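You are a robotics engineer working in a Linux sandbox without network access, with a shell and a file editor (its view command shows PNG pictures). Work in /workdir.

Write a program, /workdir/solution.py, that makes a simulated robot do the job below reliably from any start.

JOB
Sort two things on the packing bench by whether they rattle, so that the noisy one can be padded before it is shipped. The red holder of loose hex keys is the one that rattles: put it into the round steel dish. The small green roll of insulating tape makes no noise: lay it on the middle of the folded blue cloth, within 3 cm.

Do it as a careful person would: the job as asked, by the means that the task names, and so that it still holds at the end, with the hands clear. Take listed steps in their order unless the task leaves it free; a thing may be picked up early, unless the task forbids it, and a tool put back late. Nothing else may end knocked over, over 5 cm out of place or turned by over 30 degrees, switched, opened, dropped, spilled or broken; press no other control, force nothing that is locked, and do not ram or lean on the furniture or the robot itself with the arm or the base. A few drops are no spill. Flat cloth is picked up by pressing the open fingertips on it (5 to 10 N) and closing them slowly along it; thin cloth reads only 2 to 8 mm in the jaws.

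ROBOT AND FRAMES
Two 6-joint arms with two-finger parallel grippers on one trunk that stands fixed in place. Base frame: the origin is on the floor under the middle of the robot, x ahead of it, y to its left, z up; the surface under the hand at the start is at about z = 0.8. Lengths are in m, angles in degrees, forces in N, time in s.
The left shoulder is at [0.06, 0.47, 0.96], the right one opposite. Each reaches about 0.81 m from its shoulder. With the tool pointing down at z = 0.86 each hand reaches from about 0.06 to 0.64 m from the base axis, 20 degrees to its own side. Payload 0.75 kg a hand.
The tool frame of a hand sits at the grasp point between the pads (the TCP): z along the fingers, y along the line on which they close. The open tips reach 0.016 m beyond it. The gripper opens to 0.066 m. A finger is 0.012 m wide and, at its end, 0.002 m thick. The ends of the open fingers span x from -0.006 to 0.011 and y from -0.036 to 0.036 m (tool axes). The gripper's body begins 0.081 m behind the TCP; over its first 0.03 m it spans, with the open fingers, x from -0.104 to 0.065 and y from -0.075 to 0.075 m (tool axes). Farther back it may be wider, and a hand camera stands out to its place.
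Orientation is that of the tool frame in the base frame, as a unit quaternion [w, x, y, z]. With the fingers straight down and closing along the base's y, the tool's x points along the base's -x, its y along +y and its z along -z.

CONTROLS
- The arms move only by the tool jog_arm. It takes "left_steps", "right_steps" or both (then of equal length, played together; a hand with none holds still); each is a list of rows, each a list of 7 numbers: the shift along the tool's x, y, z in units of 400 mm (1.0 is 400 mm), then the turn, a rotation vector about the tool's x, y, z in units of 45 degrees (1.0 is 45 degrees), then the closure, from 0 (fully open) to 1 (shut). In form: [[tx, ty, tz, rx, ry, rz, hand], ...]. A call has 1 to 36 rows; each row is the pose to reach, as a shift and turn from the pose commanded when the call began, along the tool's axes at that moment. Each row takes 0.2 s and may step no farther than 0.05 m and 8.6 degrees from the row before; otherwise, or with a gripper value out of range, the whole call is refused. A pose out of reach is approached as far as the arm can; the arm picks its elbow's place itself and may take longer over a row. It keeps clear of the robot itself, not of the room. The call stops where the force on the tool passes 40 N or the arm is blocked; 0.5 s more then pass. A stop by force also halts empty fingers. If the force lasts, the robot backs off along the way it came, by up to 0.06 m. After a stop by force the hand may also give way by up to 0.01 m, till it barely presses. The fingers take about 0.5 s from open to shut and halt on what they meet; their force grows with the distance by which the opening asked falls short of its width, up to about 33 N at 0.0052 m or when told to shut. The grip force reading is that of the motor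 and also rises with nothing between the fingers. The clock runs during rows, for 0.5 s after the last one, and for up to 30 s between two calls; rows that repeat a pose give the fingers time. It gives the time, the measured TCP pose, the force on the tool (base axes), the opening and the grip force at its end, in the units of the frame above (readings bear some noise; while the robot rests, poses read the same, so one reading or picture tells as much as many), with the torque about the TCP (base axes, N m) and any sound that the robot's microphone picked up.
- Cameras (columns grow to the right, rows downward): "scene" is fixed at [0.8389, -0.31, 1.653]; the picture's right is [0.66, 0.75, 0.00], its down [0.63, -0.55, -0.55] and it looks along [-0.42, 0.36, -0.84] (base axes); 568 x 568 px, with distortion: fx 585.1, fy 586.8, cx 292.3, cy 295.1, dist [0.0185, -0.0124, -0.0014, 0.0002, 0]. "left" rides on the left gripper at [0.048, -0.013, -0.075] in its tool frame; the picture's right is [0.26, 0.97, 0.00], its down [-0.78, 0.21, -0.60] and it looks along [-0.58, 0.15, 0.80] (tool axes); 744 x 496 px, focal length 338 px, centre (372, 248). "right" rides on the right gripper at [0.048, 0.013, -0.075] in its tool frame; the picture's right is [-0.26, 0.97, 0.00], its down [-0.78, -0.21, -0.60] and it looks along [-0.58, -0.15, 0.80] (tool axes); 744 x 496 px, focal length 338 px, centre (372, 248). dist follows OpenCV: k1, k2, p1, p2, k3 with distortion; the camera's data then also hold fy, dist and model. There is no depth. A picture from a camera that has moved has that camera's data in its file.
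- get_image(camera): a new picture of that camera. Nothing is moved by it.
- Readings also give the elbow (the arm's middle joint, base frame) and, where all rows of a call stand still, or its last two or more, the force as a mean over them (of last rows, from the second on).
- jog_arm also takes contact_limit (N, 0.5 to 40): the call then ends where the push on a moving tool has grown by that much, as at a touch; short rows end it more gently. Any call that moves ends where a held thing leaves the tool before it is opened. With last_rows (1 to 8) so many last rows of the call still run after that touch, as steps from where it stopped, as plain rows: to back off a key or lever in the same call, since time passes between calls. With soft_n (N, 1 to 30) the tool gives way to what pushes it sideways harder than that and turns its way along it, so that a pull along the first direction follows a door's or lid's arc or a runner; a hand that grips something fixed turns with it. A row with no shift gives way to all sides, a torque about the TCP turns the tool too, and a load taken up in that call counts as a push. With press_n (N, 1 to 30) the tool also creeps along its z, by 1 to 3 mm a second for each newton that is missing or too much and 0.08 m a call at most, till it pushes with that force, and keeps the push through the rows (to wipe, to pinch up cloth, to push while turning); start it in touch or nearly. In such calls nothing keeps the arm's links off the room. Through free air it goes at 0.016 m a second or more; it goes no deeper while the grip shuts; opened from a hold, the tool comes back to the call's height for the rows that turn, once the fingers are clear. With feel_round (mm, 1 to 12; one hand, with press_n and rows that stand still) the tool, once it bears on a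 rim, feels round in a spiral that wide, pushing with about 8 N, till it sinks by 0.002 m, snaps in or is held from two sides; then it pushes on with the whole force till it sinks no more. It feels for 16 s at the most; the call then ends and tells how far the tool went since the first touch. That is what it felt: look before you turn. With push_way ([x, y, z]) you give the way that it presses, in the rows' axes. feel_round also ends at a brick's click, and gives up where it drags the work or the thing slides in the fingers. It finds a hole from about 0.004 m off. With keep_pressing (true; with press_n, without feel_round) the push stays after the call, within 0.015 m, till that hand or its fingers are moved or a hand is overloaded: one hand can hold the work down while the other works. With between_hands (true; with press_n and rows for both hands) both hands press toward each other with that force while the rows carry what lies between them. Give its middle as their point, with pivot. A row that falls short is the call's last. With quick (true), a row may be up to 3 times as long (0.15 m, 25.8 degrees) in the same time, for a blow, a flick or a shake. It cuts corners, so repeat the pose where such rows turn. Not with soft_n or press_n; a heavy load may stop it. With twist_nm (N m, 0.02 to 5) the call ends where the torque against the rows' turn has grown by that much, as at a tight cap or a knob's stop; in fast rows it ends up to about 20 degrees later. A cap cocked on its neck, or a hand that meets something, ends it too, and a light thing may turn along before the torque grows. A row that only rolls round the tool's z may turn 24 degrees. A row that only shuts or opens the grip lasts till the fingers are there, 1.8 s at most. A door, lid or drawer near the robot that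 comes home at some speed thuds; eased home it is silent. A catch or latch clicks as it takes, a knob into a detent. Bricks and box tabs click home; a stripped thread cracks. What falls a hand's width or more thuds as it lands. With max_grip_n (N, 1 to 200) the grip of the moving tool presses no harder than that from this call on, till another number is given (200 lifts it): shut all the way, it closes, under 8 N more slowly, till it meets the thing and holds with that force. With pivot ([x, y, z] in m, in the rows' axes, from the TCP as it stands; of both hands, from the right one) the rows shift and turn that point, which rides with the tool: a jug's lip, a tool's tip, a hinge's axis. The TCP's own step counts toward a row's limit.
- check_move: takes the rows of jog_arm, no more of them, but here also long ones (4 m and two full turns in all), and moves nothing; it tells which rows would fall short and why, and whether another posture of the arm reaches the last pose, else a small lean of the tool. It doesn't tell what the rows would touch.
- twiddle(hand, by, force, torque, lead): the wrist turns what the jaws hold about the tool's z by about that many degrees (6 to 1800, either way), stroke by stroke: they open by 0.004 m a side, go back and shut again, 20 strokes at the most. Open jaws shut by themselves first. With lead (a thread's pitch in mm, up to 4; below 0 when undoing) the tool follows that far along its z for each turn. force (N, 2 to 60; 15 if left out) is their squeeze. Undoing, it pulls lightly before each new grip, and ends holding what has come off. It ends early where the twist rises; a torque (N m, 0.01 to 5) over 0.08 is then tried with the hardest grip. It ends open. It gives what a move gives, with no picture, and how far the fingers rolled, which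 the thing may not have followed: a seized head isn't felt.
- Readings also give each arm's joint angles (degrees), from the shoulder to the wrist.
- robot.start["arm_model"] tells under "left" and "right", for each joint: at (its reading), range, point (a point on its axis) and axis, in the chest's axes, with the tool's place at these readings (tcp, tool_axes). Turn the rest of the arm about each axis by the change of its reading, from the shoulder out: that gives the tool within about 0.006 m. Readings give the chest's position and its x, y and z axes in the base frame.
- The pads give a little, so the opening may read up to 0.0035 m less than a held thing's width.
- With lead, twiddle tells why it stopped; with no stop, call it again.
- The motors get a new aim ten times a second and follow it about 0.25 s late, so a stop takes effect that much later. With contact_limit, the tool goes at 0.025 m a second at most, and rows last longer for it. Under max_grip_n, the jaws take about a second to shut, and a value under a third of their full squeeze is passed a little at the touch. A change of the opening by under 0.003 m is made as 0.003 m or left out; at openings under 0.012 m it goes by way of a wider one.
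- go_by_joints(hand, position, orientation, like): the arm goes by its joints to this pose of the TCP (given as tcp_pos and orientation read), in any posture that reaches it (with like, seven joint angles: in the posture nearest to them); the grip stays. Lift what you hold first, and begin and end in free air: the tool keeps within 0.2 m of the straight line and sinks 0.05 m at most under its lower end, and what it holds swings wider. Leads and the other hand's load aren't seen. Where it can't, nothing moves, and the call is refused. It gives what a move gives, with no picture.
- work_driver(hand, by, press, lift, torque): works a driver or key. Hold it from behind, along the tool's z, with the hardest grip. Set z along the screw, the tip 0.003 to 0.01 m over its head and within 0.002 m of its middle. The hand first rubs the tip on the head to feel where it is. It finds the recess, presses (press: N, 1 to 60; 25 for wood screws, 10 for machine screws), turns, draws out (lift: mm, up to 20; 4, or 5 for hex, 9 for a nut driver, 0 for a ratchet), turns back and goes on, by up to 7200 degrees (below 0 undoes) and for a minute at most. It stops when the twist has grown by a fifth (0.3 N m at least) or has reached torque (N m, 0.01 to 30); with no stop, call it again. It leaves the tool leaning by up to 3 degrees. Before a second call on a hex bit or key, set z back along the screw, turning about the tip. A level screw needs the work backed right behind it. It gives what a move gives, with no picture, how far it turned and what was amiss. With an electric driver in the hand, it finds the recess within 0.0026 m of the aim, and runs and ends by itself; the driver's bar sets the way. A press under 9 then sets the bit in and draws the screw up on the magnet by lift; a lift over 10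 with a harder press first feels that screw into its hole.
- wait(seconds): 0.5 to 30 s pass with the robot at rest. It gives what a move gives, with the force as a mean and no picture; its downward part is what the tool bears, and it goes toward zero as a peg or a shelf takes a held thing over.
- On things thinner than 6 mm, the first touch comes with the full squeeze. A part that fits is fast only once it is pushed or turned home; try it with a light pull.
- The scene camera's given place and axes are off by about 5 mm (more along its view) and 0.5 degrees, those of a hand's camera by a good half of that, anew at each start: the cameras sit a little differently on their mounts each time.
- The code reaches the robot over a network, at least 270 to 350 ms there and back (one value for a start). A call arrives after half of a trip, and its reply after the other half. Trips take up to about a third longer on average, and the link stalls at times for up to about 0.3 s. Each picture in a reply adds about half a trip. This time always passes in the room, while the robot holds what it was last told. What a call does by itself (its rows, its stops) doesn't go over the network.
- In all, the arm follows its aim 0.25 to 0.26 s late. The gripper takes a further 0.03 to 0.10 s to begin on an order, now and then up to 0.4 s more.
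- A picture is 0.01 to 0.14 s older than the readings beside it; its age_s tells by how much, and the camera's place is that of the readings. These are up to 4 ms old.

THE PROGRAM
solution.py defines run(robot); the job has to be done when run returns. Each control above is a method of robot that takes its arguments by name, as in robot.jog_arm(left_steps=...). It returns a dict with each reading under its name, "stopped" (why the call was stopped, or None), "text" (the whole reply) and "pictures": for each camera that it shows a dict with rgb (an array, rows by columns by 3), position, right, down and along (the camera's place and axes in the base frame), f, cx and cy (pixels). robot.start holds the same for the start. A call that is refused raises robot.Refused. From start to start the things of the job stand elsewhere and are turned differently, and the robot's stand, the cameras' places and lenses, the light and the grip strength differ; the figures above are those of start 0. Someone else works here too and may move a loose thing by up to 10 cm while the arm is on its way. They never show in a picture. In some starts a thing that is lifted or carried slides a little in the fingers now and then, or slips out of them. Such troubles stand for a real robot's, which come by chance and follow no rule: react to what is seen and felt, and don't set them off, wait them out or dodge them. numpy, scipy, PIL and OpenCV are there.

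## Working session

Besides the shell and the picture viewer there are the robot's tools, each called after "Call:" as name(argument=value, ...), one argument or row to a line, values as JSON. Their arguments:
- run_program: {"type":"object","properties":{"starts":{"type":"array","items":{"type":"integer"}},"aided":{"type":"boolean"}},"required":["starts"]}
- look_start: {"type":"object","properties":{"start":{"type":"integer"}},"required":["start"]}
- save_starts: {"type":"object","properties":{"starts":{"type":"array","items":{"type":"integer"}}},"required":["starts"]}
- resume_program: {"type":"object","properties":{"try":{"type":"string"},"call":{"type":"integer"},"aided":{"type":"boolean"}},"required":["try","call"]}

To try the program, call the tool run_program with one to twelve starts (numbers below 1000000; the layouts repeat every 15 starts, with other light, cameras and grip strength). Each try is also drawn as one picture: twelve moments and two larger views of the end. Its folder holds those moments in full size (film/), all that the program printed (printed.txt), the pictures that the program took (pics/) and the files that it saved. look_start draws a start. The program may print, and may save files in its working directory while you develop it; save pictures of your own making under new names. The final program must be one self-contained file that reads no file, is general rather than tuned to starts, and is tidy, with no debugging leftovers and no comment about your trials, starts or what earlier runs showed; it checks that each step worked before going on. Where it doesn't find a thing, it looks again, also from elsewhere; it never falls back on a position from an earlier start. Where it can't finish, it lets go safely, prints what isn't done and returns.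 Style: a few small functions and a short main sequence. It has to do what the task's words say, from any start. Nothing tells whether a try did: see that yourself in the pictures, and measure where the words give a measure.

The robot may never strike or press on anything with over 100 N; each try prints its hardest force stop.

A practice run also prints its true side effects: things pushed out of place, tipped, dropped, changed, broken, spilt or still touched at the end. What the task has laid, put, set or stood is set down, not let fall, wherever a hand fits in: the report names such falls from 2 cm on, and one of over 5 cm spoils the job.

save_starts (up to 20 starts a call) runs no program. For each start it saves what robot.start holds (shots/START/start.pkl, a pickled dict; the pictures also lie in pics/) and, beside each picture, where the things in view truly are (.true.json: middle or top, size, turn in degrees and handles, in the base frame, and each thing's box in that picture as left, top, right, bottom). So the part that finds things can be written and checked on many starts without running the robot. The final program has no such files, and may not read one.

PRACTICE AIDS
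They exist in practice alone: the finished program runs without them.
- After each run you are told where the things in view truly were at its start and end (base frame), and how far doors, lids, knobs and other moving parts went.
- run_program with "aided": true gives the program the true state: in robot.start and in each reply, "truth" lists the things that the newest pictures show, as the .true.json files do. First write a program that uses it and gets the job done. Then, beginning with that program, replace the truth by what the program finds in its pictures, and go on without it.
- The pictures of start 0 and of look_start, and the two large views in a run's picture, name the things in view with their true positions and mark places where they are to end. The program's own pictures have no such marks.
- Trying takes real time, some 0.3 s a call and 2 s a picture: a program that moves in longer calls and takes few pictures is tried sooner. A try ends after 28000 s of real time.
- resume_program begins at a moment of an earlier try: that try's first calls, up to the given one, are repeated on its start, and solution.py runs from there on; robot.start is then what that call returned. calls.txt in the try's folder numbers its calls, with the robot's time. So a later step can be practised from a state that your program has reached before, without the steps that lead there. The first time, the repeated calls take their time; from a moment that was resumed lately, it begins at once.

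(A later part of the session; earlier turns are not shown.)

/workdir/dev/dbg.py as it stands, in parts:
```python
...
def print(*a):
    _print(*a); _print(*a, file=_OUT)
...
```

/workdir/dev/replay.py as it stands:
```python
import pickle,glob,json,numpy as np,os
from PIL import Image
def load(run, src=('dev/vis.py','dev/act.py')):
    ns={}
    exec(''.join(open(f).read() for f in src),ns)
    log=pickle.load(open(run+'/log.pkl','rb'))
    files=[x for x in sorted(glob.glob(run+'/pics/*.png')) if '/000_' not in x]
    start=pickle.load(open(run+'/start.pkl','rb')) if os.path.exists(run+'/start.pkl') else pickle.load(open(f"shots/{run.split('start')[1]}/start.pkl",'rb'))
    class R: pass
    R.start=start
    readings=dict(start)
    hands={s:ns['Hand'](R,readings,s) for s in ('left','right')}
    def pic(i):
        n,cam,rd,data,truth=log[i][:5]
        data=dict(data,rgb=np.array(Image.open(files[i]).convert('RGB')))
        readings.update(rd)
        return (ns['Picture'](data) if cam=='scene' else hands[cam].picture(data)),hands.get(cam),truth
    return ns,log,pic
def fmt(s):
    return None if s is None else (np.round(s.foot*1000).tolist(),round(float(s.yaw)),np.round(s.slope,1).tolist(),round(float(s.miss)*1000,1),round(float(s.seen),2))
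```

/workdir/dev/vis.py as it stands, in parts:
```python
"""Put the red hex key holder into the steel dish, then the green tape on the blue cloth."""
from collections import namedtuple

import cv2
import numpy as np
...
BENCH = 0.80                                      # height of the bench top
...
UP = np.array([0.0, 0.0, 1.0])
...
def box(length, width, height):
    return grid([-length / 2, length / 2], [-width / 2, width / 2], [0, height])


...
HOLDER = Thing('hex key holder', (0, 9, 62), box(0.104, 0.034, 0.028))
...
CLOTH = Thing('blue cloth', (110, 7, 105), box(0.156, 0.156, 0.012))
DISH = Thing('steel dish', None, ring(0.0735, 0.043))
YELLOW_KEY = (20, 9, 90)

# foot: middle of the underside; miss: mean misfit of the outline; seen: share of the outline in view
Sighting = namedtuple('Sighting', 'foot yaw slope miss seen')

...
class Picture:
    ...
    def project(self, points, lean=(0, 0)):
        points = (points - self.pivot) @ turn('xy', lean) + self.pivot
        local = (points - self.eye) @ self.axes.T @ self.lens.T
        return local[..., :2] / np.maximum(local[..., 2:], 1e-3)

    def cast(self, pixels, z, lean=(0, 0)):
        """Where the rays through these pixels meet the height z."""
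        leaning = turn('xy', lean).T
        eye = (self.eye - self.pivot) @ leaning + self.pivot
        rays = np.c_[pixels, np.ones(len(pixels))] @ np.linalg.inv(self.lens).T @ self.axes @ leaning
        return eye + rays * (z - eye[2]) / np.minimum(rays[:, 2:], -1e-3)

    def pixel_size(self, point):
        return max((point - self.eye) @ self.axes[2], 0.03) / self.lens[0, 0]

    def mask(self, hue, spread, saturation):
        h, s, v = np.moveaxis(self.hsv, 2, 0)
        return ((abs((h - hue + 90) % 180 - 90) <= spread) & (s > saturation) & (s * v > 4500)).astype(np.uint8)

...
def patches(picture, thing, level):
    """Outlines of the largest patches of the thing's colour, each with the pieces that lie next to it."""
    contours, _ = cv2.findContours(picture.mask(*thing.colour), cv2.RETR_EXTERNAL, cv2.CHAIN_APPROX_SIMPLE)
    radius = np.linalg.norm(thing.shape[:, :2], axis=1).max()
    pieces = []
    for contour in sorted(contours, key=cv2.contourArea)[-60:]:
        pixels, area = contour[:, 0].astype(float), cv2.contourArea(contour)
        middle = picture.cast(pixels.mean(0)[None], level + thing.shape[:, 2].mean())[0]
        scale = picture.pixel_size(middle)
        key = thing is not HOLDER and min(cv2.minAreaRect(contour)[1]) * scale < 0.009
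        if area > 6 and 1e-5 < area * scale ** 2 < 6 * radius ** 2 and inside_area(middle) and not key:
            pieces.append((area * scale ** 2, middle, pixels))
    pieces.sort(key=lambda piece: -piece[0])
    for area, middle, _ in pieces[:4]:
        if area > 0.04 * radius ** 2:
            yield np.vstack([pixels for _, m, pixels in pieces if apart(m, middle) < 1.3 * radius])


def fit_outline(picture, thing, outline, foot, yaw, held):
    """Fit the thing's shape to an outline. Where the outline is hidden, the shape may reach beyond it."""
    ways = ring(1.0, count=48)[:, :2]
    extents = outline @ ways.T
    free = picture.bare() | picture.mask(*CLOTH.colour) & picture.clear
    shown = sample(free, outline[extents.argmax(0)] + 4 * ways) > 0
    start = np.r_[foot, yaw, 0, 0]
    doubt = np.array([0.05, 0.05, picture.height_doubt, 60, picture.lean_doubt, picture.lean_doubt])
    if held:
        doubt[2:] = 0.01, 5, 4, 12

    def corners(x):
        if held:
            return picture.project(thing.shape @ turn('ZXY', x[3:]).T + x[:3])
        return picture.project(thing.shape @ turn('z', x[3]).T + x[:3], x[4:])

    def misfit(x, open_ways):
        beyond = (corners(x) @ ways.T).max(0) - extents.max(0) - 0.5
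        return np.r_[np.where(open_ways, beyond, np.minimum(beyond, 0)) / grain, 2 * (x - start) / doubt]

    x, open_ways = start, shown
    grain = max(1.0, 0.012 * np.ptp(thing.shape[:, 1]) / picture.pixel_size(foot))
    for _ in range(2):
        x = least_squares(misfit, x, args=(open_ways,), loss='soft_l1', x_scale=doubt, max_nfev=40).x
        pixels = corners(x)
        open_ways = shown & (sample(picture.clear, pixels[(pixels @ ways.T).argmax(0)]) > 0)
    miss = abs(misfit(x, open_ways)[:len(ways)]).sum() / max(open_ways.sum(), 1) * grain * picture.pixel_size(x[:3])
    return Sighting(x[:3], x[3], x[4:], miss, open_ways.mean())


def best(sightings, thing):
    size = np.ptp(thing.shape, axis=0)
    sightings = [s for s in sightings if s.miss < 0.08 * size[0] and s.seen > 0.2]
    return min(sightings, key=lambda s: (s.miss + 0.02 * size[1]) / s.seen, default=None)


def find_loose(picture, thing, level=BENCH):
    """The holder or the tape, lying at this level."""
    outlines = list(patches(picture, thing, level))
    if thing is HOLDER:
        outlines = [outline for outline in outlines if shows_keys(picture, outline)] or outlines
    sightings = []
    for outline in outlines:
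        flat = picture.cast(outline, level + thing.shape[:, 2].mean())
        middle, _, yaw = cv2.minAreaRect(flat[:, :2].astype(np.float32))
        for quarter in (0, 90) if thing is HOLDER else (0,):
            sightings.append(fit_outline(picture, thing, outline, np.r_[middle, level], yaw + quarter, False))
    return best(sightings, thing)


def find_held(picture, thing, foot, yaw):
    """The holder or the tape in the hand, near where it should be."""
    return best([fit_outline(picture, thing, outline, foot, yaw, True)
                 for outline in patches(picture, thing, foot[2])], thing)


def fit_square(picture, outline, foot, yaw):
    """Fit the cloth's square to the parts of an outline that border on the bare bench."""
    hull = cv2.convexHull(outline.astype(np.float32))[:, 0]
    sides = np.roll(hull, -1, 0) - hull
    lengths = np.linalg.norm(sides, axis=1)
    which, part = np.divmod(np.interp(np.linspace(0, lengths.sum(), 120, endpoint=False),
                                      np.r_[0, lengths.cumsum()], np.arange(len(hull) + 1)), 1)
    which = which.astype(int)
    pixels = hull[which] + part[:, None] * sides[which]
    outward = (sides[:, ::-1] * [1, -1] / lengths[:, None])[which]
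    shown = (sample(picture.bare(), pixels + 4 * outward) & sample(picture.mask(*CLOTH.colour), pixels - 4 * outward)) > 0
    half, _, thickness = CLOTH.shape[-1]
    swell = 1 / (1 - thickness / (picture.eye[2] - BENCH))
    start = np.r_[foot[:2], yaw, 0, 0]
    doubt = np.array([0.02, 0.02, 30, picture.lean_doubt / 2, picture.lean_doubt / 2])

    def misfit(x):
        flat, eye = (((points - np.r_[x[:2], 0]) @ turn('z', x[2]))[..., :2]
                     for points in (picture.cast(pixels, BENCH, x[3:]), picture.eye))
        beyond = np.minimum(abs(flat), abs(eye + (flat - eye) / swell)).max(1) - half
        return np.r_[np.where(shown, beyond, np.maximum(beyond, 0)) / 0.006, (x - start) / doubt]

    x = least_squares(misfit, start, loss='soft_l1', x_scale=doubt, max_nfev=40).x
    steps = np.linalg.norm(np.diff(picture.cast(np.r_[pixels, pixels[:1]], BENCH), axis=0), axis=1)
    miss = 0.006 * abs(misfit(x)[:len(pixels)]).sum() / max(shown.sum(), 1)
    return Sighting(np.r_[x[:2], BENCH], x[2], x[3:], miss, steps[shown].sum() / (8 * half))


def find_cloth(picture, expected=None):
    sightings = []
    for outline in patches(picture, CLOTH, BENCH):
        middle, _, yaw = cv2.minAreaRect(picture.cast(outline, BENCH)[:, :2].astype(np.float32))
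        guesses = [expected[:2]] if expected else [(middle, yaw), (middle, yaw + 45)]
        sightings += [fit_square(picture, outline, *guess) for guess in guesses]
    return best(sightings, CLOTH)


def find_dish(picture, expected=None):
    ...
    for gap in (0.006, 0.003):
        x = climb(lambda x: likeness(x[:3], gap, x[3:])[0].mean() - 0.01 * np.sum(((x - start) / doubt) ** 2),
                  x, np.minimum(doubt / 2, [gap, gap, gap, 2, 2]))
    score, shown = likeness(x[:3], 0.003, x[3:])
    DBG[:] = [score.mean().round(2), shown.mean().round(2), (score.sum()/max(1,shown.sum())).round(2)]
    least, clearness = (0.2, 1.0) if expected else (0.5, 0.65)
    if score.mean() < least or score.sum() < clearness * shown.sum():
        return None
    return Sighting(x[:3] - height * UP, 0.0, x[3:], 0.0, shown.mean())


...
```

View /tmp/m.png

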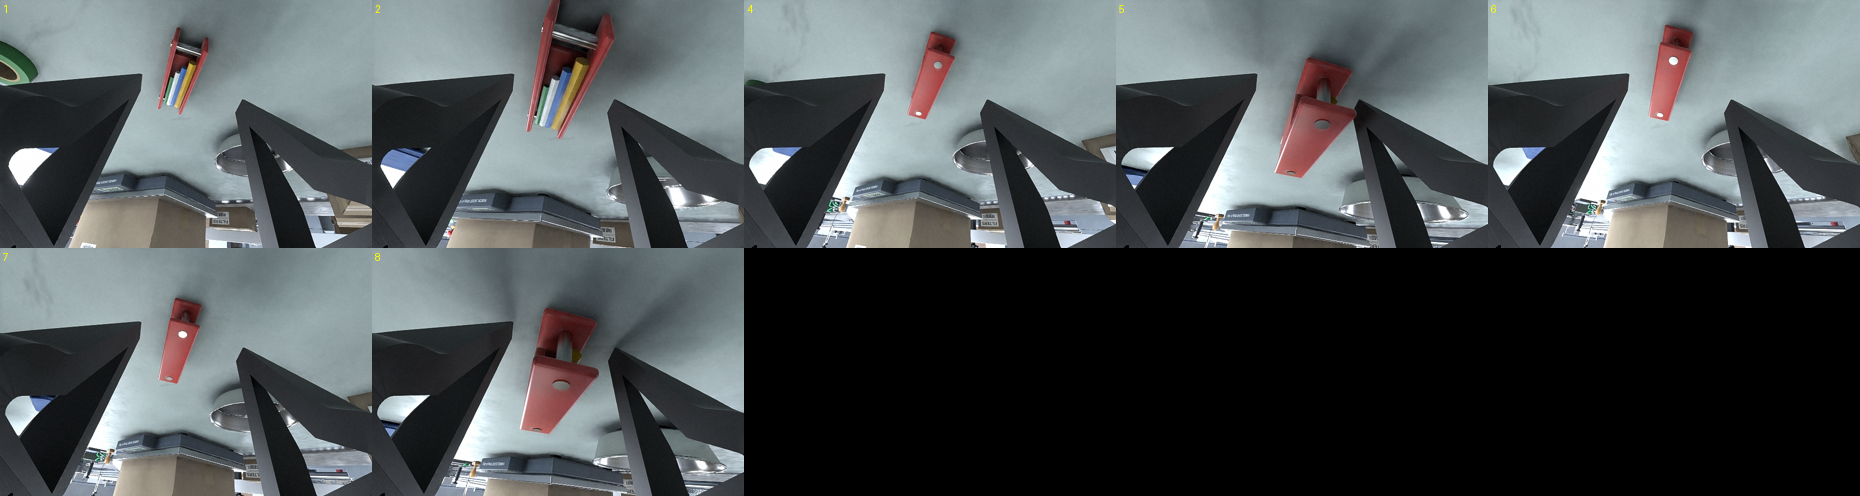

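```bash
cd /workdir && cat > /tmp/a.py <<'EOF'
import sys; sys.path.insert(0,'dev')
from replay import *
import cv2
ns,log,pic=load('runs/009_start12')
p,h,t=pic(6)
g=ns['find_dish'](p)
rim=g.foot+[0,0,0.043]
im=p.rgb.copy()
c=p.project(rim[None])[0].astype(int)
S=6
x0,y0=max(c[0]-70,0),max(c[1]-70,0)
crop=cv2.resize(im[y0:y0+140,x0:x0+140],None,fx=S,fy=S,interpolation=cv2.INTER_CUBIC)
m=cv2.resize(p.mask(*ns['HOLDER'].colour)[y0:y0+140,x0:x0+140]*255,None,fx=S,fy=S,interpolation=cv2.INTER_NEAREST)
crop2=np.dstack([m]*3)
for o in ns['patches'](p,ns['HOLDER'],0.814):
    print(len(o),ns['shows_keys'](p,o),max(ns['apart'](q,rim) for q in p.cast(o,rim[2],g.slope)))
r=(p.project(rim+ns['ring'](0.0735))-[x0,y0]+.5)*S
cv2.polylines(crop2,[r.astype(np.int32)],True,(0,255,0),1)
Image.fromarray(np.hstack([crop,crop2])).save('/tmp/m.png')
EOF
python /tmp/a.py
```

```text
70 False 0.06917468364181784
```

View /tmp/m.png

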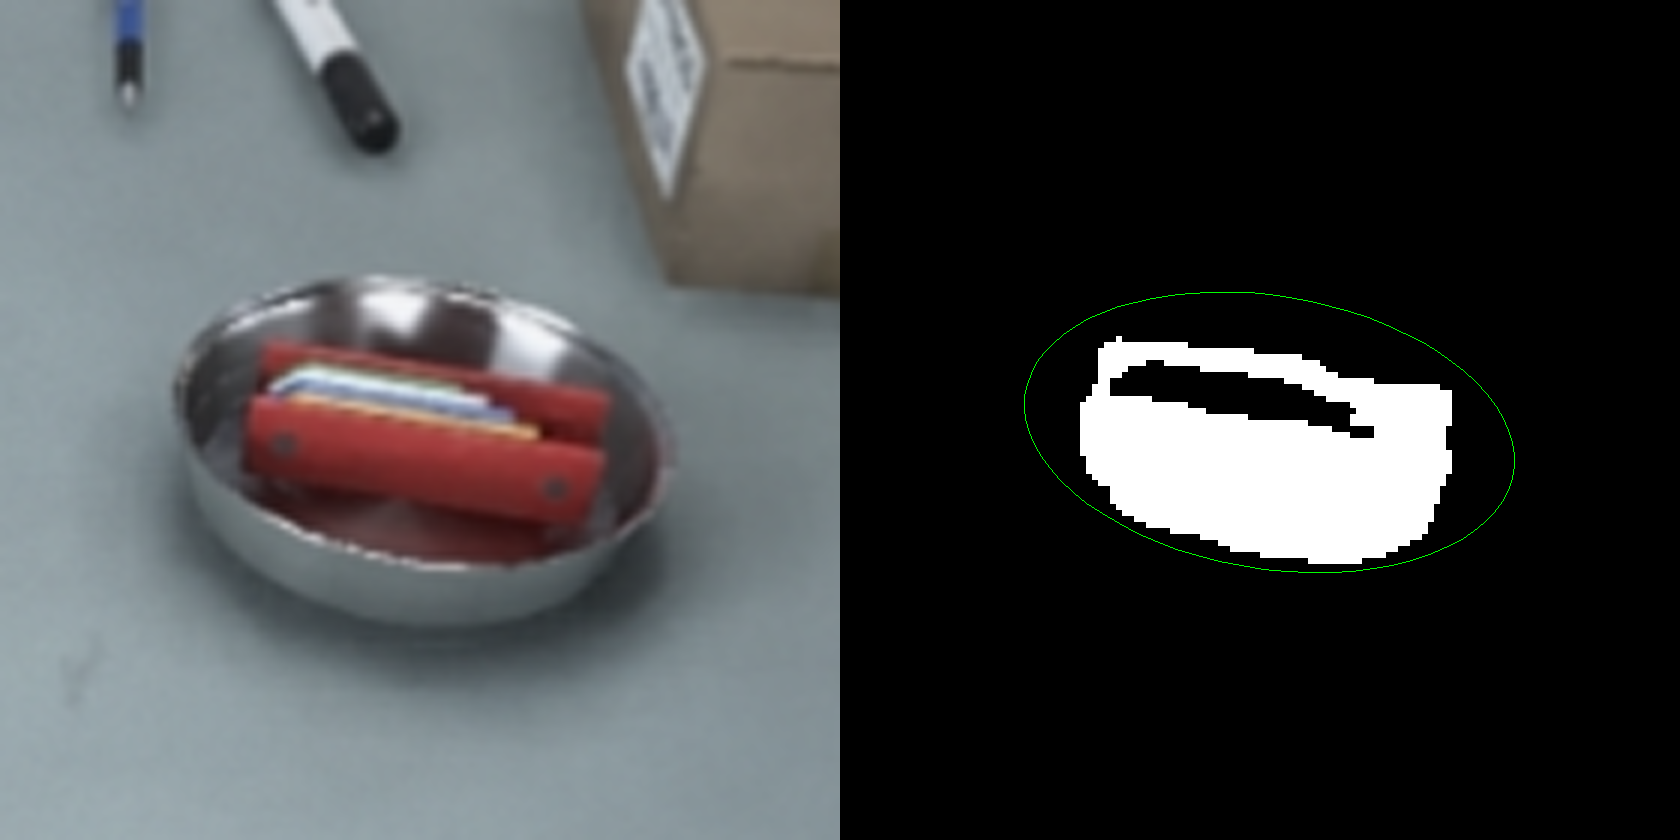

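```bash
cd /workdir && grep -B4 -A2 "held thing left" runs/*/trace.txt | grep -v TEXT | cut -c1-190 | head -90
```

```text
runs/008_start11/trace.txt-   jaws [0] 0.0355 33.4 [434. 228. 815.] 
runs/008_start11/trace.txt-36 l d81 at [430 230 877] err [ -4   2 -19] [-64  31  -2] q [115  38  35 -69] F [  0  -1 -12] w35.5 
runs/008_start11/trace.txt-37 l d19 at [429 230 896] err [-1  0  0] [-64  31  -2] q [114  36  38 -66] F [ -1  -2 -12] w35.5 
runs/008_start11/trace.txt-     pick True
runs/008_start11/trace.txt:39 l d152 at [507 236 916] err [-74  -8  20] [-43  34   0] q [104  22  31 -37] F [-1  1 -2] w0.0 stopped in row 4 (left hand): the held thing left the tool; the co
runs/008_start11/trace.txt-     put_back None
runs/008_start11/trace.txt-42 l d299 at [ 292  400 1037] err [ 2  0 -3] [-17   0   0] q [115   0  86  -1] F [ 7 -2 -2] w0.0 
--
runs/008_start11/trace.txt-63 l d7 at [452 253 826] err [-1  0  0] [-19  23   0] q [115 -13  24  23] F [-9  5  3] w59.9 
runs/008_start11/trace.txt-64 l d5 at [456 254 822] err [1 1 0] [-19  23   0] q [114 -13  24  23] F [-9  5  4] w59.9 
runs/008_start11/trace.txt-66 l d4 at [457 254 818] err [0 1 1] [-19  23   0] q [114 -13  23  24] F [-9  6  4] w59.9 
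runs/008_start11/trace.txt-   jaws [0] 0.0355 33.0 [458. 253. 818.] 
runs/008_start11/trace.txt:70 l d78 at [456 254 881] err [ -2   1 -15] [-19  22   1] q [110  -9  36  18] F [ 6 -3  1] w0.0 stopped in row 4 (left hand): the held thing left the tool; the com
runs/008_start11/trace.txt-71 l d15 at [454 256 883] err [ -2   2 -13] [-19  21   1] q [109  -9  38  18] F [-1  0 -9] w0.0 
runs/008_start11/trace.txt-72 l d13 at [454 255 897] err [0 0 1] [-19  21   1] q [108  -8  40  18] F [ 1  0 -8] w0.0 
--
runs/008_start13/trace.txt-29 l d6 at [486 206 826] err [1 0 1] [-44  39  -6] q [112  69  19 -84] F [-10   6   5] w59.0 
runs/008_start13/trace.txt-30 l d4 at [486 205 822] err [0 0 0] [-44  39  -6] q [112  70  19 -85] F [-10   6   6] w59.0 
runs/008_start13/trace.txt-32 l d4 at [488 202 819] err [0 0 0] [-44  39  -6] q [111  71  19 -85] F [-9  6  6] w59.0 
runs/008_start13/trace.txt-   jaws [0] 0.0356 32.3 [490. 201. 819.] 
runs/008_start13/trace.txt:36 l d77 at [487 203 879] err [ -3   2 -17] [-43  37  -7] q [108  44  25 -57] F [-5  3  1] w0.0 stopped in row 4 (left hand): the held thing left the tool; the com
runs/008_start13/trace.txt-37 l d17 at [484 204 881] err [ -3   1 -15] [-43  36  -7] q [108  40  27 -52] F [-1  0 -9] w0.0 
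runs/008_start13/trace.txt-38 l d15 at [484 204 897] err [0 0 1] [-43  36  -7] q [107  38  29 -49] F [ -1   0 -10] w0.0 
--
runs/009_start2/trace.txt-   jaws [0] 0.0354 33.1 [389. 189. 815.] 
runs/009_start2/trace.txt-42 l d81 at [385 191 878] err [ -4   2 -18] [-52  16  -1] q [110   6  42 -17] F [ -2   1 -12] w35.4 
runs/009_start2/trace.txt-44 l d18 at [386 191 896] err [1 1 0] [-52  16  -1] q [108   6  45 -17] F [ -2   0 -12] w35.4 
runs/009_start2/trace.txt-     pick True
runs/009_start2/trace.txt:47 l d145 at [472 230 915] err [-46 -24  18] [-34  19  -1] q [99  3 47 -7] F [-6  3 -3] w0.0 stopped in row 8 (left hand): the held thing left the tool; the command
runs/009_start2/trace.txt-     put_back None
runs/009_start2/trace.txt-52 l d278 at [ 292  399 1038] err [ 2 -1 -2] [-17   0   0] q [115   0  87   0] F [10 -4  3] w0.0 
--
runs/009_start25/trace.txt-56 l d8 at [332 119 827] err [1 0 0] [-59  39  -6] q [ 127   94   15 -105] F [-6  9  5] w59.9 
runs/009_start25/trace.txt-58 l d5 at [333 116 823] err [0 0 0] [-59  39  -6] q [ 126   97   14 -108] F [-5  8  6] w59.9 
runs/009_start25/trace.txt-60 l d6 at [334 113 819] err [0 0 0] [-59  39  -6] q [ 126   99   14 -110] F [-5  9  5] w59.9 
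runs/009_start25/trace.txt-   jaws [0] 0.0362 29.0 [334. 112. 818.] 
runs/009_start25/trace.txt:65 l d78 at [331 114 882] err [ -3   2 -14] [-59  37  -6] q [123  48  19 -57] F [-1  1 -1] w0.0 stopped in row 9 (left hand): the held thing left the tool; the com
runs/009_start25/trace.txt-67 l d14 at [330 117 884] err [ -2   3 -12] [-59  36  -7] q [122  43  20 -51] F [ -2   0 -10] w0.0 
runs/009_start25/trace.txt-69 l d12 at [329 118 896] err [-1  1  0] [-59  36  -7] q [121  39  22 -48] F [ -1   1 -10] w0.0 
--
runs/009_start25/trace.txt-102 l d7 at [325 125 827] err [0 0 1] [-63  38  -7] q [ 127   86   19 -102] F [-6  8  5] w59.9 
runs/009_start25/trace.txt-103 l d5 at [326 123 823] err [0 0 0] [-64  39  -7] q [ 127   88   18 -104] F [-5  7  6] w59.9 
runs/009_start25/trace.txt-105 l d5 at [326 120 819] err [0 0 0] [-64  38  -7] q [ 126   89   18 -105] F [-7  9  6] w59.9 
runs/009_start25/trace.txt-   jaws [0] 0.0364 29.2 [327. 119. 818.] 
runs/009_start25/trace.txt:110 l d78 at [326 121 871] err [ -1   2 -25] [-63  37  -7] q [123  55  22 -68] F [-1  1  0] w0.0 stopped in row 7 (left hand): the held thing left the tool; the co
runs/009_start25/trace.txt-112 l d25 at [323 124 885] err [ -3   3 -11] [-63  35  -7] q [122  47  25 -60] F [-2  1 -9] w0.0 
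runs/009_start25/trace.txt-114 l d11 at [324 123 895] err [ 1 -1 -1] [-63  35  -8] q [122  43  26 -56] F [ -1   1 -10] w0.0 
```

```bash
cd /workdir && cat > dev/t_placed.py <<'EOF'
import sys; sys.path.insert(0,'dev')
from replay import *
import cv2
def measure(ns,p,g):
    rim=g.foot+[0,0,0.043]
    out=[]
    for o in ns['patches'](p,ns['HOLDER'],0.814):
        far=max(ns['apart'](q,rim) for q in p.cast(o,rim[2],g.slope))
        near=min(ns['apart'](q,rim) for q in p.cast(o,rim[2],g.slope))
        if near<0.08:
            w=np.zeros_like(p.clear); cv2.fillConvexPoly(w,cv2.convexHull(o.astype(np.int32)),1)
            s=p.pixel_size(rim)**2*1e4
            out.append((round(far,3),round((w&p.mask(0,9,62)).sum()*s,1),round((w&p.mask(0,9,110)).sum()*s,1),bool(ns['shows_keys'](p,o))))
    return sorted(set(out))
for run in sorted(glob.glob('runs/00[789]_*')):
    if not os.path.exists(run+'/log.pkl'): continue
    ns,log,pic=load(run); last=None
    for i,l in enumerate(log):
        if l[1]!='scene': continue
        T={t['name'][:4]:t['centre'] for t in l[4] or []}
        if 'hex ' not in T or 'stee' not in T or T['hex ']==last: continue
        last=T['hex ']
        p,h,t=pic(i); g=ns['find_dish'](p)
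        print(run,i,'in' if ns['apart'](T['hex '],T['stee'])<0.05 else 'out',g and measure(ns,p,g))
for s in range(60):
    st=pickle.load(open(f'shots/{s}/start.pkl','rb')); p=ns['Picture'](st['pictures']['scene']); g=ns['find_dish'](p)
    m=g and measure(ns,p,g)
    if m!=[]: print('shot',s,m)
EOF
python dev/t_placed.py
```

```text
runs/007_start0 0 out []
runs/007_start0 11 in [(0.07, np.float64(27.2), np.float64(18.1), True)]
runs/007_start10 0 out []
runs/007_start10 5 in [(0.087, np.float64(15.7), np.float64(12.2), True)]
runs/007_start10 10 out []
runs/007_start10 15 out []
runs/007_start10 20 out []
runs/007_start10 21 out []
runs/007_start10 29 in [(0.062, np.float64(27.3), np.float64(20.8), True)]
runs/007_start7 0 out []
runs/007_start7 7 in [(0.069, np.float64(21.0), np.float64(6.5), True), (0.07, np.float64(39.9), np.float64(27.9), True), (0.07, np.float64(51.4), np.float64(27.9), True)]
runs/008_start10 0 out []
runs/008_start10 15 out []
runs/008_start10 21 in [(0.064, np.float64(26.7), np.float64(21.7), True)]
runs/008_start11 0 out []
runs/008_start11 3 out []
runs/008_start11 6 out []
runs/008_start11 12 in [(0.07, np.float64(50.1), np.float64(36.0), True)]
runs/008_start13 0 out []
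runs/008_start13 3 out []
runs/008_start13 8 in [(0.064, np.float64(9.4), np.float64(5.1), True), (0.067, np.float64(26.7), np.float64(21.3), True), (0.067, np.float64(29.0), np.float64(21.3), True)]
runs/008_start20 0 out []
runs/008_start20 4 out None
runs/008_start20 6 in [(0.065, np.float64(23.6), np.float64(15.0), True)]
runs/008_start3 0 out []
runs/008_start3 5 out []
runs/008_start3 8 in [(0.072, np.float64(30.8), np.float64(19.2), True)]
runs/008_start4 0 out []
runs/008_start4 8 in [(0.061, np.float64(13.4), np.float64(8.4), True), (0.068, np.float64(10.6), np.float64(3.4), False), (0.068, np.float64(17.4), np.float64(8.4), True)]
runs/009_start12 0 out []
runs/009_start12 6 in [(0.069, np.float64(52.8), np.float64(38.8), False)]
runs/009_start12 15 in [(0.071, np.float64(51.7), np.float64(37.8), False)]
runs/009_start12 25 in [(0.07, np.float64(50.9), np.float64(37.7), False)]
runs/009_start19 0 out []
runs/009_start19 8 in [(0.066, np.float64(38.9), np.float64(24.4), True)]
runs/009_start2 0 out []
runs/009_start2 3 out []
runs/009_start25 0 out []
runs/009_start25 5 out []
runs/009_start25 8 out []
runs/009_start25 13 in [(0.061, np.float64(16.2), np.float64(6.2), True)]
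runs/009_start5 0 out []
runs/009_start5 5 out [(0.161, np.float64(19.6), np.float64(13.7), True)]
runs/009_start5 7 in [(0.061, np.float64(27.2), np.float64(20.3), True), (0.065, np.float64(12.7), np.float64(4.6), True), (0.065, np.float64(32.8), np.float64(20.3), True)]
runs/009_start6 0 out []
runs/009_start6 5 out [(0.199, np.float64(15.9), np.float64(11.8), True)]
runs/009_start6 7 in [(0.064, np.float64(23.9), np.float64(17.7), True)]
runs/009_start8 0 out []
runs/009_start8 6 out [(0.123, np.float64(14.7), np.float64(12.1), True)]
runs/009_start8 8 in [(0.064, np.float64(30.4), np.float64(22.3), True)]
runs/009_start9 0 out []
runs/009_start9 3 out []
runs/009_start9 8 out []
runs/009_start9 10 in [(0.07, np.float64(28.4), np.float64(13.1), True)]
```

```bash
cd /workdir && cp dev/vis.py /tmp/vis_old.py && python - <<'EOF'
p='dev/vis.py'; s=open(p).read()
s=s.replace('''YELLOW_KEY = (20, 9, 90)
''','''HOLDER_ON_ITS_SIDE = box(0.104, 0.027, 0.035)
YELLOW_KEY = (20, 9, 90)
''')
s=s.replace('''Sighting = namedtuple('Sighting', 'foot yaw slope miss seen')''','''Sighting = namedtuple('Sighting', 'shape foot yaw slope miss seen odd', defaults=[0])''')
s=s.replace('def fit_outline(picture, thing, outline, foot, yaw, held):','def fit_outline(picture, shape, outline, foot, yaw, held):')
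a=s.index('def fit_outline'); b=s.index('def best')
body=s[a:b].replace('thing.shape','shape').replace("return Sighting(x[:3], x[3], x[4:], miss, open_ways.mean())","return Sighting(shape, x[:3], x[3], x[4:], miss, open_ways.mean(), np.sum(((x - start) / doubt)[[2, 4, 5]] ** 2))")
s=s[:a]+body+s[b:]
s=s.replace('''        for quarter in (0, 90) if thing is HOLDER else (0,):
            sightings.append(fit_outline(picture, thing, outline, np.r_[middle, level], yaw + quarter, False))
''','''        poses = product((thing.shape, HOLDER_ON_ITS_SIDE), (0, 90)) if thing is HOLDER else [(thing.shape, 0)]
        for shape, quarter in poses:
            sightings.append(fit_outline(picture, shape, outline, np.r_[middle, level], yaw + quarter, False))
    ALL[:] = sightings
''')
s=s.replace("from collections import namedtuple\n","from collections import namedtuple\nfrom itertools import product\n")
s=s.replace('''def find_held(picture, thing, foot, yaw):''','''def find_held(picture, thing, shape, foot, yaw):''').replace("best([fit_outline(picture, thing, outline, foot, yaw, True)","best([fit_outline(picture, shape, outline, foot, yaw, True)")
s=s.replace("return Sighting(np.r_[x[:2], BENCH], x[2]","return Sighting(CLOTH.shape, np.r_[x[:2], BENCH], x[2]")
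s=s.replace("return Sighting(x[:3] - height * UP","return Sighting(DISH.shape, x[:3] - height * UP")
s=s.replace("[expected[:2]] if expected","[(expected.foot, expected.yaw)] if expected")
s+="ALL=[]\n"
open(p,'w').write(s)
EOF
cat > dev/t_pose.py <<'EOF'
import sys; sys.path.insert(0,'dev')
from replay import *
for run in sorted(glob.glob(sys.argv[1] if len(sys.argv)>1 else 'runs/00[89]_*')):
    if not os.path.exists(run+'/log.pkl'): continue
    ns,log,pic=load(run); n=0
    for i,l in enumerate(log):
        T={t['name'][:4]:t['centre'] for t in l[4] or []}
        if l[1]=='right' or 'hex ' not in T or T['hex '][2]>0.82: continue
        n+=1
        if n>11: break
        p,h,t=pic(i); s=ns['find_loose'](p,ns['HOLDER'])
        A=ns['ALL']; out=''
        for sh in (ns['HOLDER'].shape,ns['HOLDER_ON_ITS_SIDE']):
            b=min([a for a in A if a.shape is sh],key=lambda a:a.miss,default=None)
            if b: out+=f" | miss {b.miss*1000:.2f} seen {b.seen:.2f} odd {b.odd:5.1f} z {b.foot[2]*1000:.0f}"
        print(run[5:],i,l[1],'SIDE' if T['hex '][2]>0.816 else 'up  ',out, 'WRONG' if s and (s.shape is ns['HOLDER'].shape)==(T['hex '][2]>0.816) else '')
EOF
python dev/t_pose.py
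```

```text
008_start10 0 scene up    | miss 1.39 seen 0.71 odd   0.0 z 800 | miss 1.70 seen 0.71 odd   0.0 z 800 
008_start10 1 left up    | miss 0.23 seen 1.00 odd   1.0 z 801 | miss 0.41 seen 1.00 odd  41.5 z 833 
008_start10 2 left up    | miss 0.28 seen 0.62 odd   1.0 z 800 | miss 0.80 seen 0.62 odd  14.7 z 809 
008_start10 15 scene up    | miss 1.07 seen 0.71 odd   0.0 z 800 | miss 1.52 seen 0.71 odd   0.0 z 800 
008_start10 16 left up    | miss 0.26 seen 1.00 odd   0.9 z 801 | miss 0.43 seen 1.00 odd  48.1 z 836 
008_start10 17 left up    | miss 0.19 seen 0.54 odd   0.3 z 800 | miss 0.38 seen 0.52 odd   4.5 z 805 
008_start11 0 scene up    | miss 1.58 seen 1.00 odd   0.0 z 800 | miss 2.49 seen 1.00 odd   0.0 z 800 
008_start11 1 left up    | miss 0.27 seen 1.00 odd   1.3 z 801 | miss 0.43 seen 1.00 odd  49.0 z 835 
008_start11 2 left up    | miss 0.28 seen 0.79 odd   0.4 z 799 | miss 0.91 seen 0.79 odd  22.0 z 812 
008_start11 3 scene up    | miss 1.12 seen 1.00 odd   0.0 z 800 | miss 1.71 seen 1.00 odd   0.0 z 800 
008_start11 4 left up    | miss 0.32 seen 1.00 odd   0.4 z 803 | miss 0.57 seen 1.00 odd  63.3 z 843 
008_start11 5 left up    | miss 0.30 seen 0.92 odd   0.4 z 801 | miss 0.78 seen 0.92 odd  24.3 z 815 
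008_start11 6 scene up    | miss 1.09 seen 1.00 odd   0.0 z 800 | miss 1.72 seen 1.00 odd   0.0 z 800 
008_start11 7 left up    | miss 0.31 seen 1.00 odd   0.4 z 803 | miss 0.59 seen 1.00 odd  64.6 z 844 
008_start11 8 left up    | miss 0.29 seen 0.92 odd   1.0 z 802 | miss 0.79 seen 0.92 odd  27.0 z 815 
008_start13 0 scene up    | miss 1.43 seen 1.00 odd   0.0 z 800 | miss 1.71 seen 1.00 odd   0.0 z 800 
008_start13 1 left up    | miss 0.22 seen 1.00 odd   2.2 z 805 | miss 0.42 seen 1.00 odd  43.3 z 834 
008_start13 2 left up    | miss 0.14 seen 0.52 odd   0.9 z 801 | miss 0.37 seen 0.50 odd   5.1 z 805 
008_start13 3 scene up    | miss 1.42 seen 1.00 odd   0.0 z 800 | miss 1.70 seen 1.00 odd   0.0 z 800 
008_start13 4 left up    | miss 0.29 seen 1.00 odd   1.4 z 803 | miss 0.47 seen 1.00 odd  33.7 z 830 
008_start13 5 left up    | miss 0.23 seen 0.65 odd   1.2 z 801 | miss 0.33 seen 0.50 odd   1.5 z 803 
008_start20 0 scene up    | miss 1.22 seen 0.62 odd   0.0 z 800 | miss 1.93 seen 0.62 odd   0.0 z 800 
008_start20 1 left up    | miss 0.27 seen 0.54 odd   0.3 z 800 | miss 0.30 seen 0.50 odd   3.9 z 812 
008_start20 2 left up    | miss 0.16 seen 0.46 odd   0.7 z 802 | miss 0.12 seen 0.44 odd   1.0 z 808 
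008_start3 0 scene up    | miss 0.59 seen 1.00 odd   0.0 z 800 | miss 1.06 seen 1.00 odd   0.0 z 800 
008_start3 1 left up    | miss 0.32 seen 0.83 odd   0.3 z 799 | miss 0.79 seen 0.73 odd  53.3 z 799 
008_start3 2 left up    | miss 0.31 seen 1.00 odd   2.0 z 800 | miss 0.91 seen 1.00 odd  54.7 z 786 
008_start3 3 left up    | miss 0.29 seen 0.71 odd   1.6 z 801 | miss 1.38 seen 0.73 odd  51.4 z 817 
008_start4 0 scene up    | miss 1.35 seen 1.00 odd   0.0 z 800 | miss 1.24 seen 1.00 odd   0.0 z 800 WRONG
008_start4 1 left up    | miss 0.26 seen 1.00 odd   1.2 z 804 | miss 0.48 seen 1.00 odd  41.4 z 835 
008_start4 2 left up    | miss 0.28 seen 0.69 odd   0.7 z 800 | miss 0.84 seen 0.71 odd  17.7 z 811 
009_start12 0 scene up    | miss 0.70 seen 1.00 odd   0.0 z 800 | miss 1.72 seen 1.00 odd   0.0 z 800 
009_start12 1 left up    | miss 0.31 seen 1.00 odd   2.3 z 802 | miss 0.39 seen 1.00 odd  63.8 z 841 
009_start12 2 left up    | miss 0.29 seen 1.00 odd   1.5 z 800 | miss 0.41 seen 1.00 odd  67.6 z 839 
009_start12 3 left up    | miss 0.28 seen 0.54 odd   1.4 z 800 | miss 0.30 seen 0.54 odd   8.5 z 805 
009_start19 0 scene up    | miss 1.56 seen 1.00 odd   0.0 z 800 | miss 2.08 seen 1.00 odd   0.0 z 800 
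009_start19 1 left up    | miss 0.23 seen 1.00 odd   0.8 z 801 | miss 0.62 seen 1.00 odd  31.3 z 826 
009_start19 2 left up    | miss 0.28 seen 1.00 odd   0.7 z 801 | miss 0.46 seen 1.00 odd  32.1 z 828 
009_start19 3 left up    | miss 0.37 seen 0.85 odd   0.4 z 797 | miss 1.44 seen 0.83 odd   6.3 z 782 
009_start19 4 left up    | miss 0.28 seen 0.92 odd   0.4 z 801 | miss 0.48 seen 0.92 odd  30.0 z 829 
009_start19 5 left up    | miss 0.34 seen 0.83 odd   0.5 z 800 | miss 0.97 seen 0.83 odd  12.6 z 809 
009_start2 0 scene up    | miss 1.04 seen 1.00 odd   0.0 z 800 | miss 1.17 seen 1.00 odd   0.0 z 800 
009_start2 1 left up    | miss 0.23 seen 1.00 odd   0.4 z 800 | miss 0.54 seen 1.00 odd  70.0 z 843 
009_start2 2 left up    | miss 0.26 seen 0.62 odd   0.2 z 799 | miss 0.56 seen 0.54 odd   9.4 z 808 
009_start2 3 scene SIDE  | miss 0.82 seen 1.00 odd   0.0 z 800 | miss 0.72 seen 1.00 odd   0.0 z 800 
009_start2 4 left SIDE  | miss 1.28 seen 1.00 odd  19.9 z 777 | miss 0.32 seen 1.00 odd   0.3 z 796 
009_start2 5 left SIDE  | miss 1.27 seen 0.71 odd   8.4 z 791 | miss 0.27 seen 0.69 odd   0.1 z 798 
009_start2 6 left SIDE  | miss 1.33 seen 0.98 odd  29.9 z 773 | miss 0.35 seen 0.98 odd   0.3 z 797 
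009_start2 7 left SIDE  | miss 1.12 seen 1.00 odd  45.1 z 762 | miss 0.31 seen 1.00 odd   0.3 z 797 
009_start2 8 left SIDE  | miss 1.16 seen 0.77 odd  17.3 z 785 | miss 0.30 seen 0.77 odd   0.2 z 798 
009_start2 9 left SIDE  | miss 1.33 seen 0.96 odd  28.7 z 774 | miss 0.34 seen 0.96 odd   0.4 z 797 
009_start2 10 left SIDE  | miss 1.13 seen 1.00 odd  42.6 z 763 | miss 0.33 seen 1.00 odd   0.3 z 798 
009_start25 0 scene up    | miss 1.21 seen 0.98 odd   0.0 z 800 | miss 1.10 seen 0.98 odd   0.0 z 800 WRONG
009_start25 1 left up    | miss 0.23 seen 1.00 odd   1.4 z 801 | miss 0.42 seen 1.00 odd  46.1 z 834 
009_start25 2 left up    | miss 0.23 seen 1.00 odd   0.9 z 801 | miss 0.72 seen 1.00 odd  19.3 z 820 
009_start25 3 left up    | miss 0.21 seen 1.00 odd   1.1 z 803 | miss 0.49 seen 1.00 odd  41.9 z 833 
009_start25 4 left up    | miss 0.19 seen 0.62 odd   0.9 z 801 | miss 0.35 seen 0.52 odd   2.6 z 803 
009_start25 5 scene up    | miss 1.32 seen 1.00 odd   0.0 z 800 | miss 1.17 seen 1.00 odd   0.0 z 800 WRONG
009_start25 6 left up    | miss 0.23 seen 1.00 odd   1.1 z 800 | miss 0.50 seen 1.00 odd  38.2 z 831 
009_start25 7 left up    | miss 0.29 seen 0.62 odd   1.2 z 800 | miss 0.85 seen 0.62 odd  12.1 z 807 
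009_start25 8 scene up    | miss 1.24 seen 1.00 odd   0.0 z 800 | miss 1.11 seen 1.00 odd   0.0 z 800 WRONG
009_start25 9 left up    | miss 0.23 seen 1.00 odd   1.1 z 800 | miss 0.47 seen 1.00 odd  40.8 z 832 
009_start25 10 left up    | miss 0.24 seen 0.62 odd   1.5 z 800 | miss 0.91 seen 0.62 odd  12.8 z 807 
009_start5 0 scene up    | miss 0.68 seen 0.52 odd   0.0 z 800 | miss 1.09 seen 0.52 odd   0.0 z 800 
009_start5 1 left up    | miss 0.29 seen 0.60 odd   2.9 z 806 | miss 0.71 seen 0.60 odd  65.4 z 840 
009_start5 2 left up    | miss 0.15 seen 0.44 odd   0.7 z 801 | miss 0.10 seen 0.44 odd   1.0 z 808 WRONG
009_start5 3 left up    | miss 0.33 seen 0.62 odd   1.6 z 801 | miss 0.84 seen 0.62 odd  34.6 z 817 
009_start6 0 scene up    | miss 0.97 seen 1.00 odd   0.0 z 800 | miss 2.07 seen 1.00 odd   0.0 z 800 
009_start6 1 left up    | miss 0.31 seen 1.00 odd   2.1 z 811 | miss 0.64 seen 1.00 odd  73.3 z 849 
009_start6 2 left up    | miss 0.35 seen 1.00 odd   1.3 z 809 | miss 0.58 seen 1.00 odd  85.7 z 853 
009_start6 3 left up    | miss 0.28 seen 0.75 odd   0.2 z 803 | miss 1.66 seen 0.73 odd   8.5 z 801 
009_start8 0 scene up    | miss 0.71 seen 0.65 odd   0.0 z 800 | miss 0.76 seen 0.65 odd   0.0 z 800 
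009_start8 1 left up    | miss 0.42 seen 1.00 odd   0.1 z 798 | miss 0.80 seen 1.00 odd  55.3 z 796 
009_start8 2 left up    | miss 0.26 seen 0.83 odd   0.8 z 799 | miss 0.89 seen 0.83 odd   1.9 z 790 
009_start8 3 left up    | miss 0.32 seen 1.00 odd   1.5 z 801 | miss 0.97 seen 1.00 odd  45.8 z 790 
009_start8 4 left up    | miss 0.30 seen 1.00 odd   0.0 z 799 | miss 1.82 seen 1.00 odd   0.9 z 796 
009_start9 0 scene up    | miss 1.15 seen 1.00 odd   0.0 z 800 | miss 1.67 seen 1.00 odd   0.0 z 800 
009_start9 1 left up    | miss 0.28 seen 1.00 odd   0.9 z 795 | miss 1.07 seen 1.00 odd  11.4 z 794 
009_start9 2 left up    | miss 0.07 seen 0.08 odd  52.9 z 855 | miss 0.31 seen 0.12 odd   0.7 z 800 
009_start9 3 scene up    | miss 1.34 seen 1.00 odd   0.0 z 800 | miss 1.91 seen 1.00 odd   0.0 z 800 
009_start9 4 left up    | miss 0.39 seen 1.00 odd   1.2 z 793 | miss 0.90 seen 1.00 odd  24.8 z 787 
009_start9 5 left up    | miss 0.41 seen 1.00 odd   1.8 z 795 | miss 1.38 seen 1.00 odd  40.4 z 790 
009_start9 6 left up    | miss 0.44 seen 1.00 odd   1.9 z 797 | miss 1.28 seen 1.00 odd  23.0 z 792 
```

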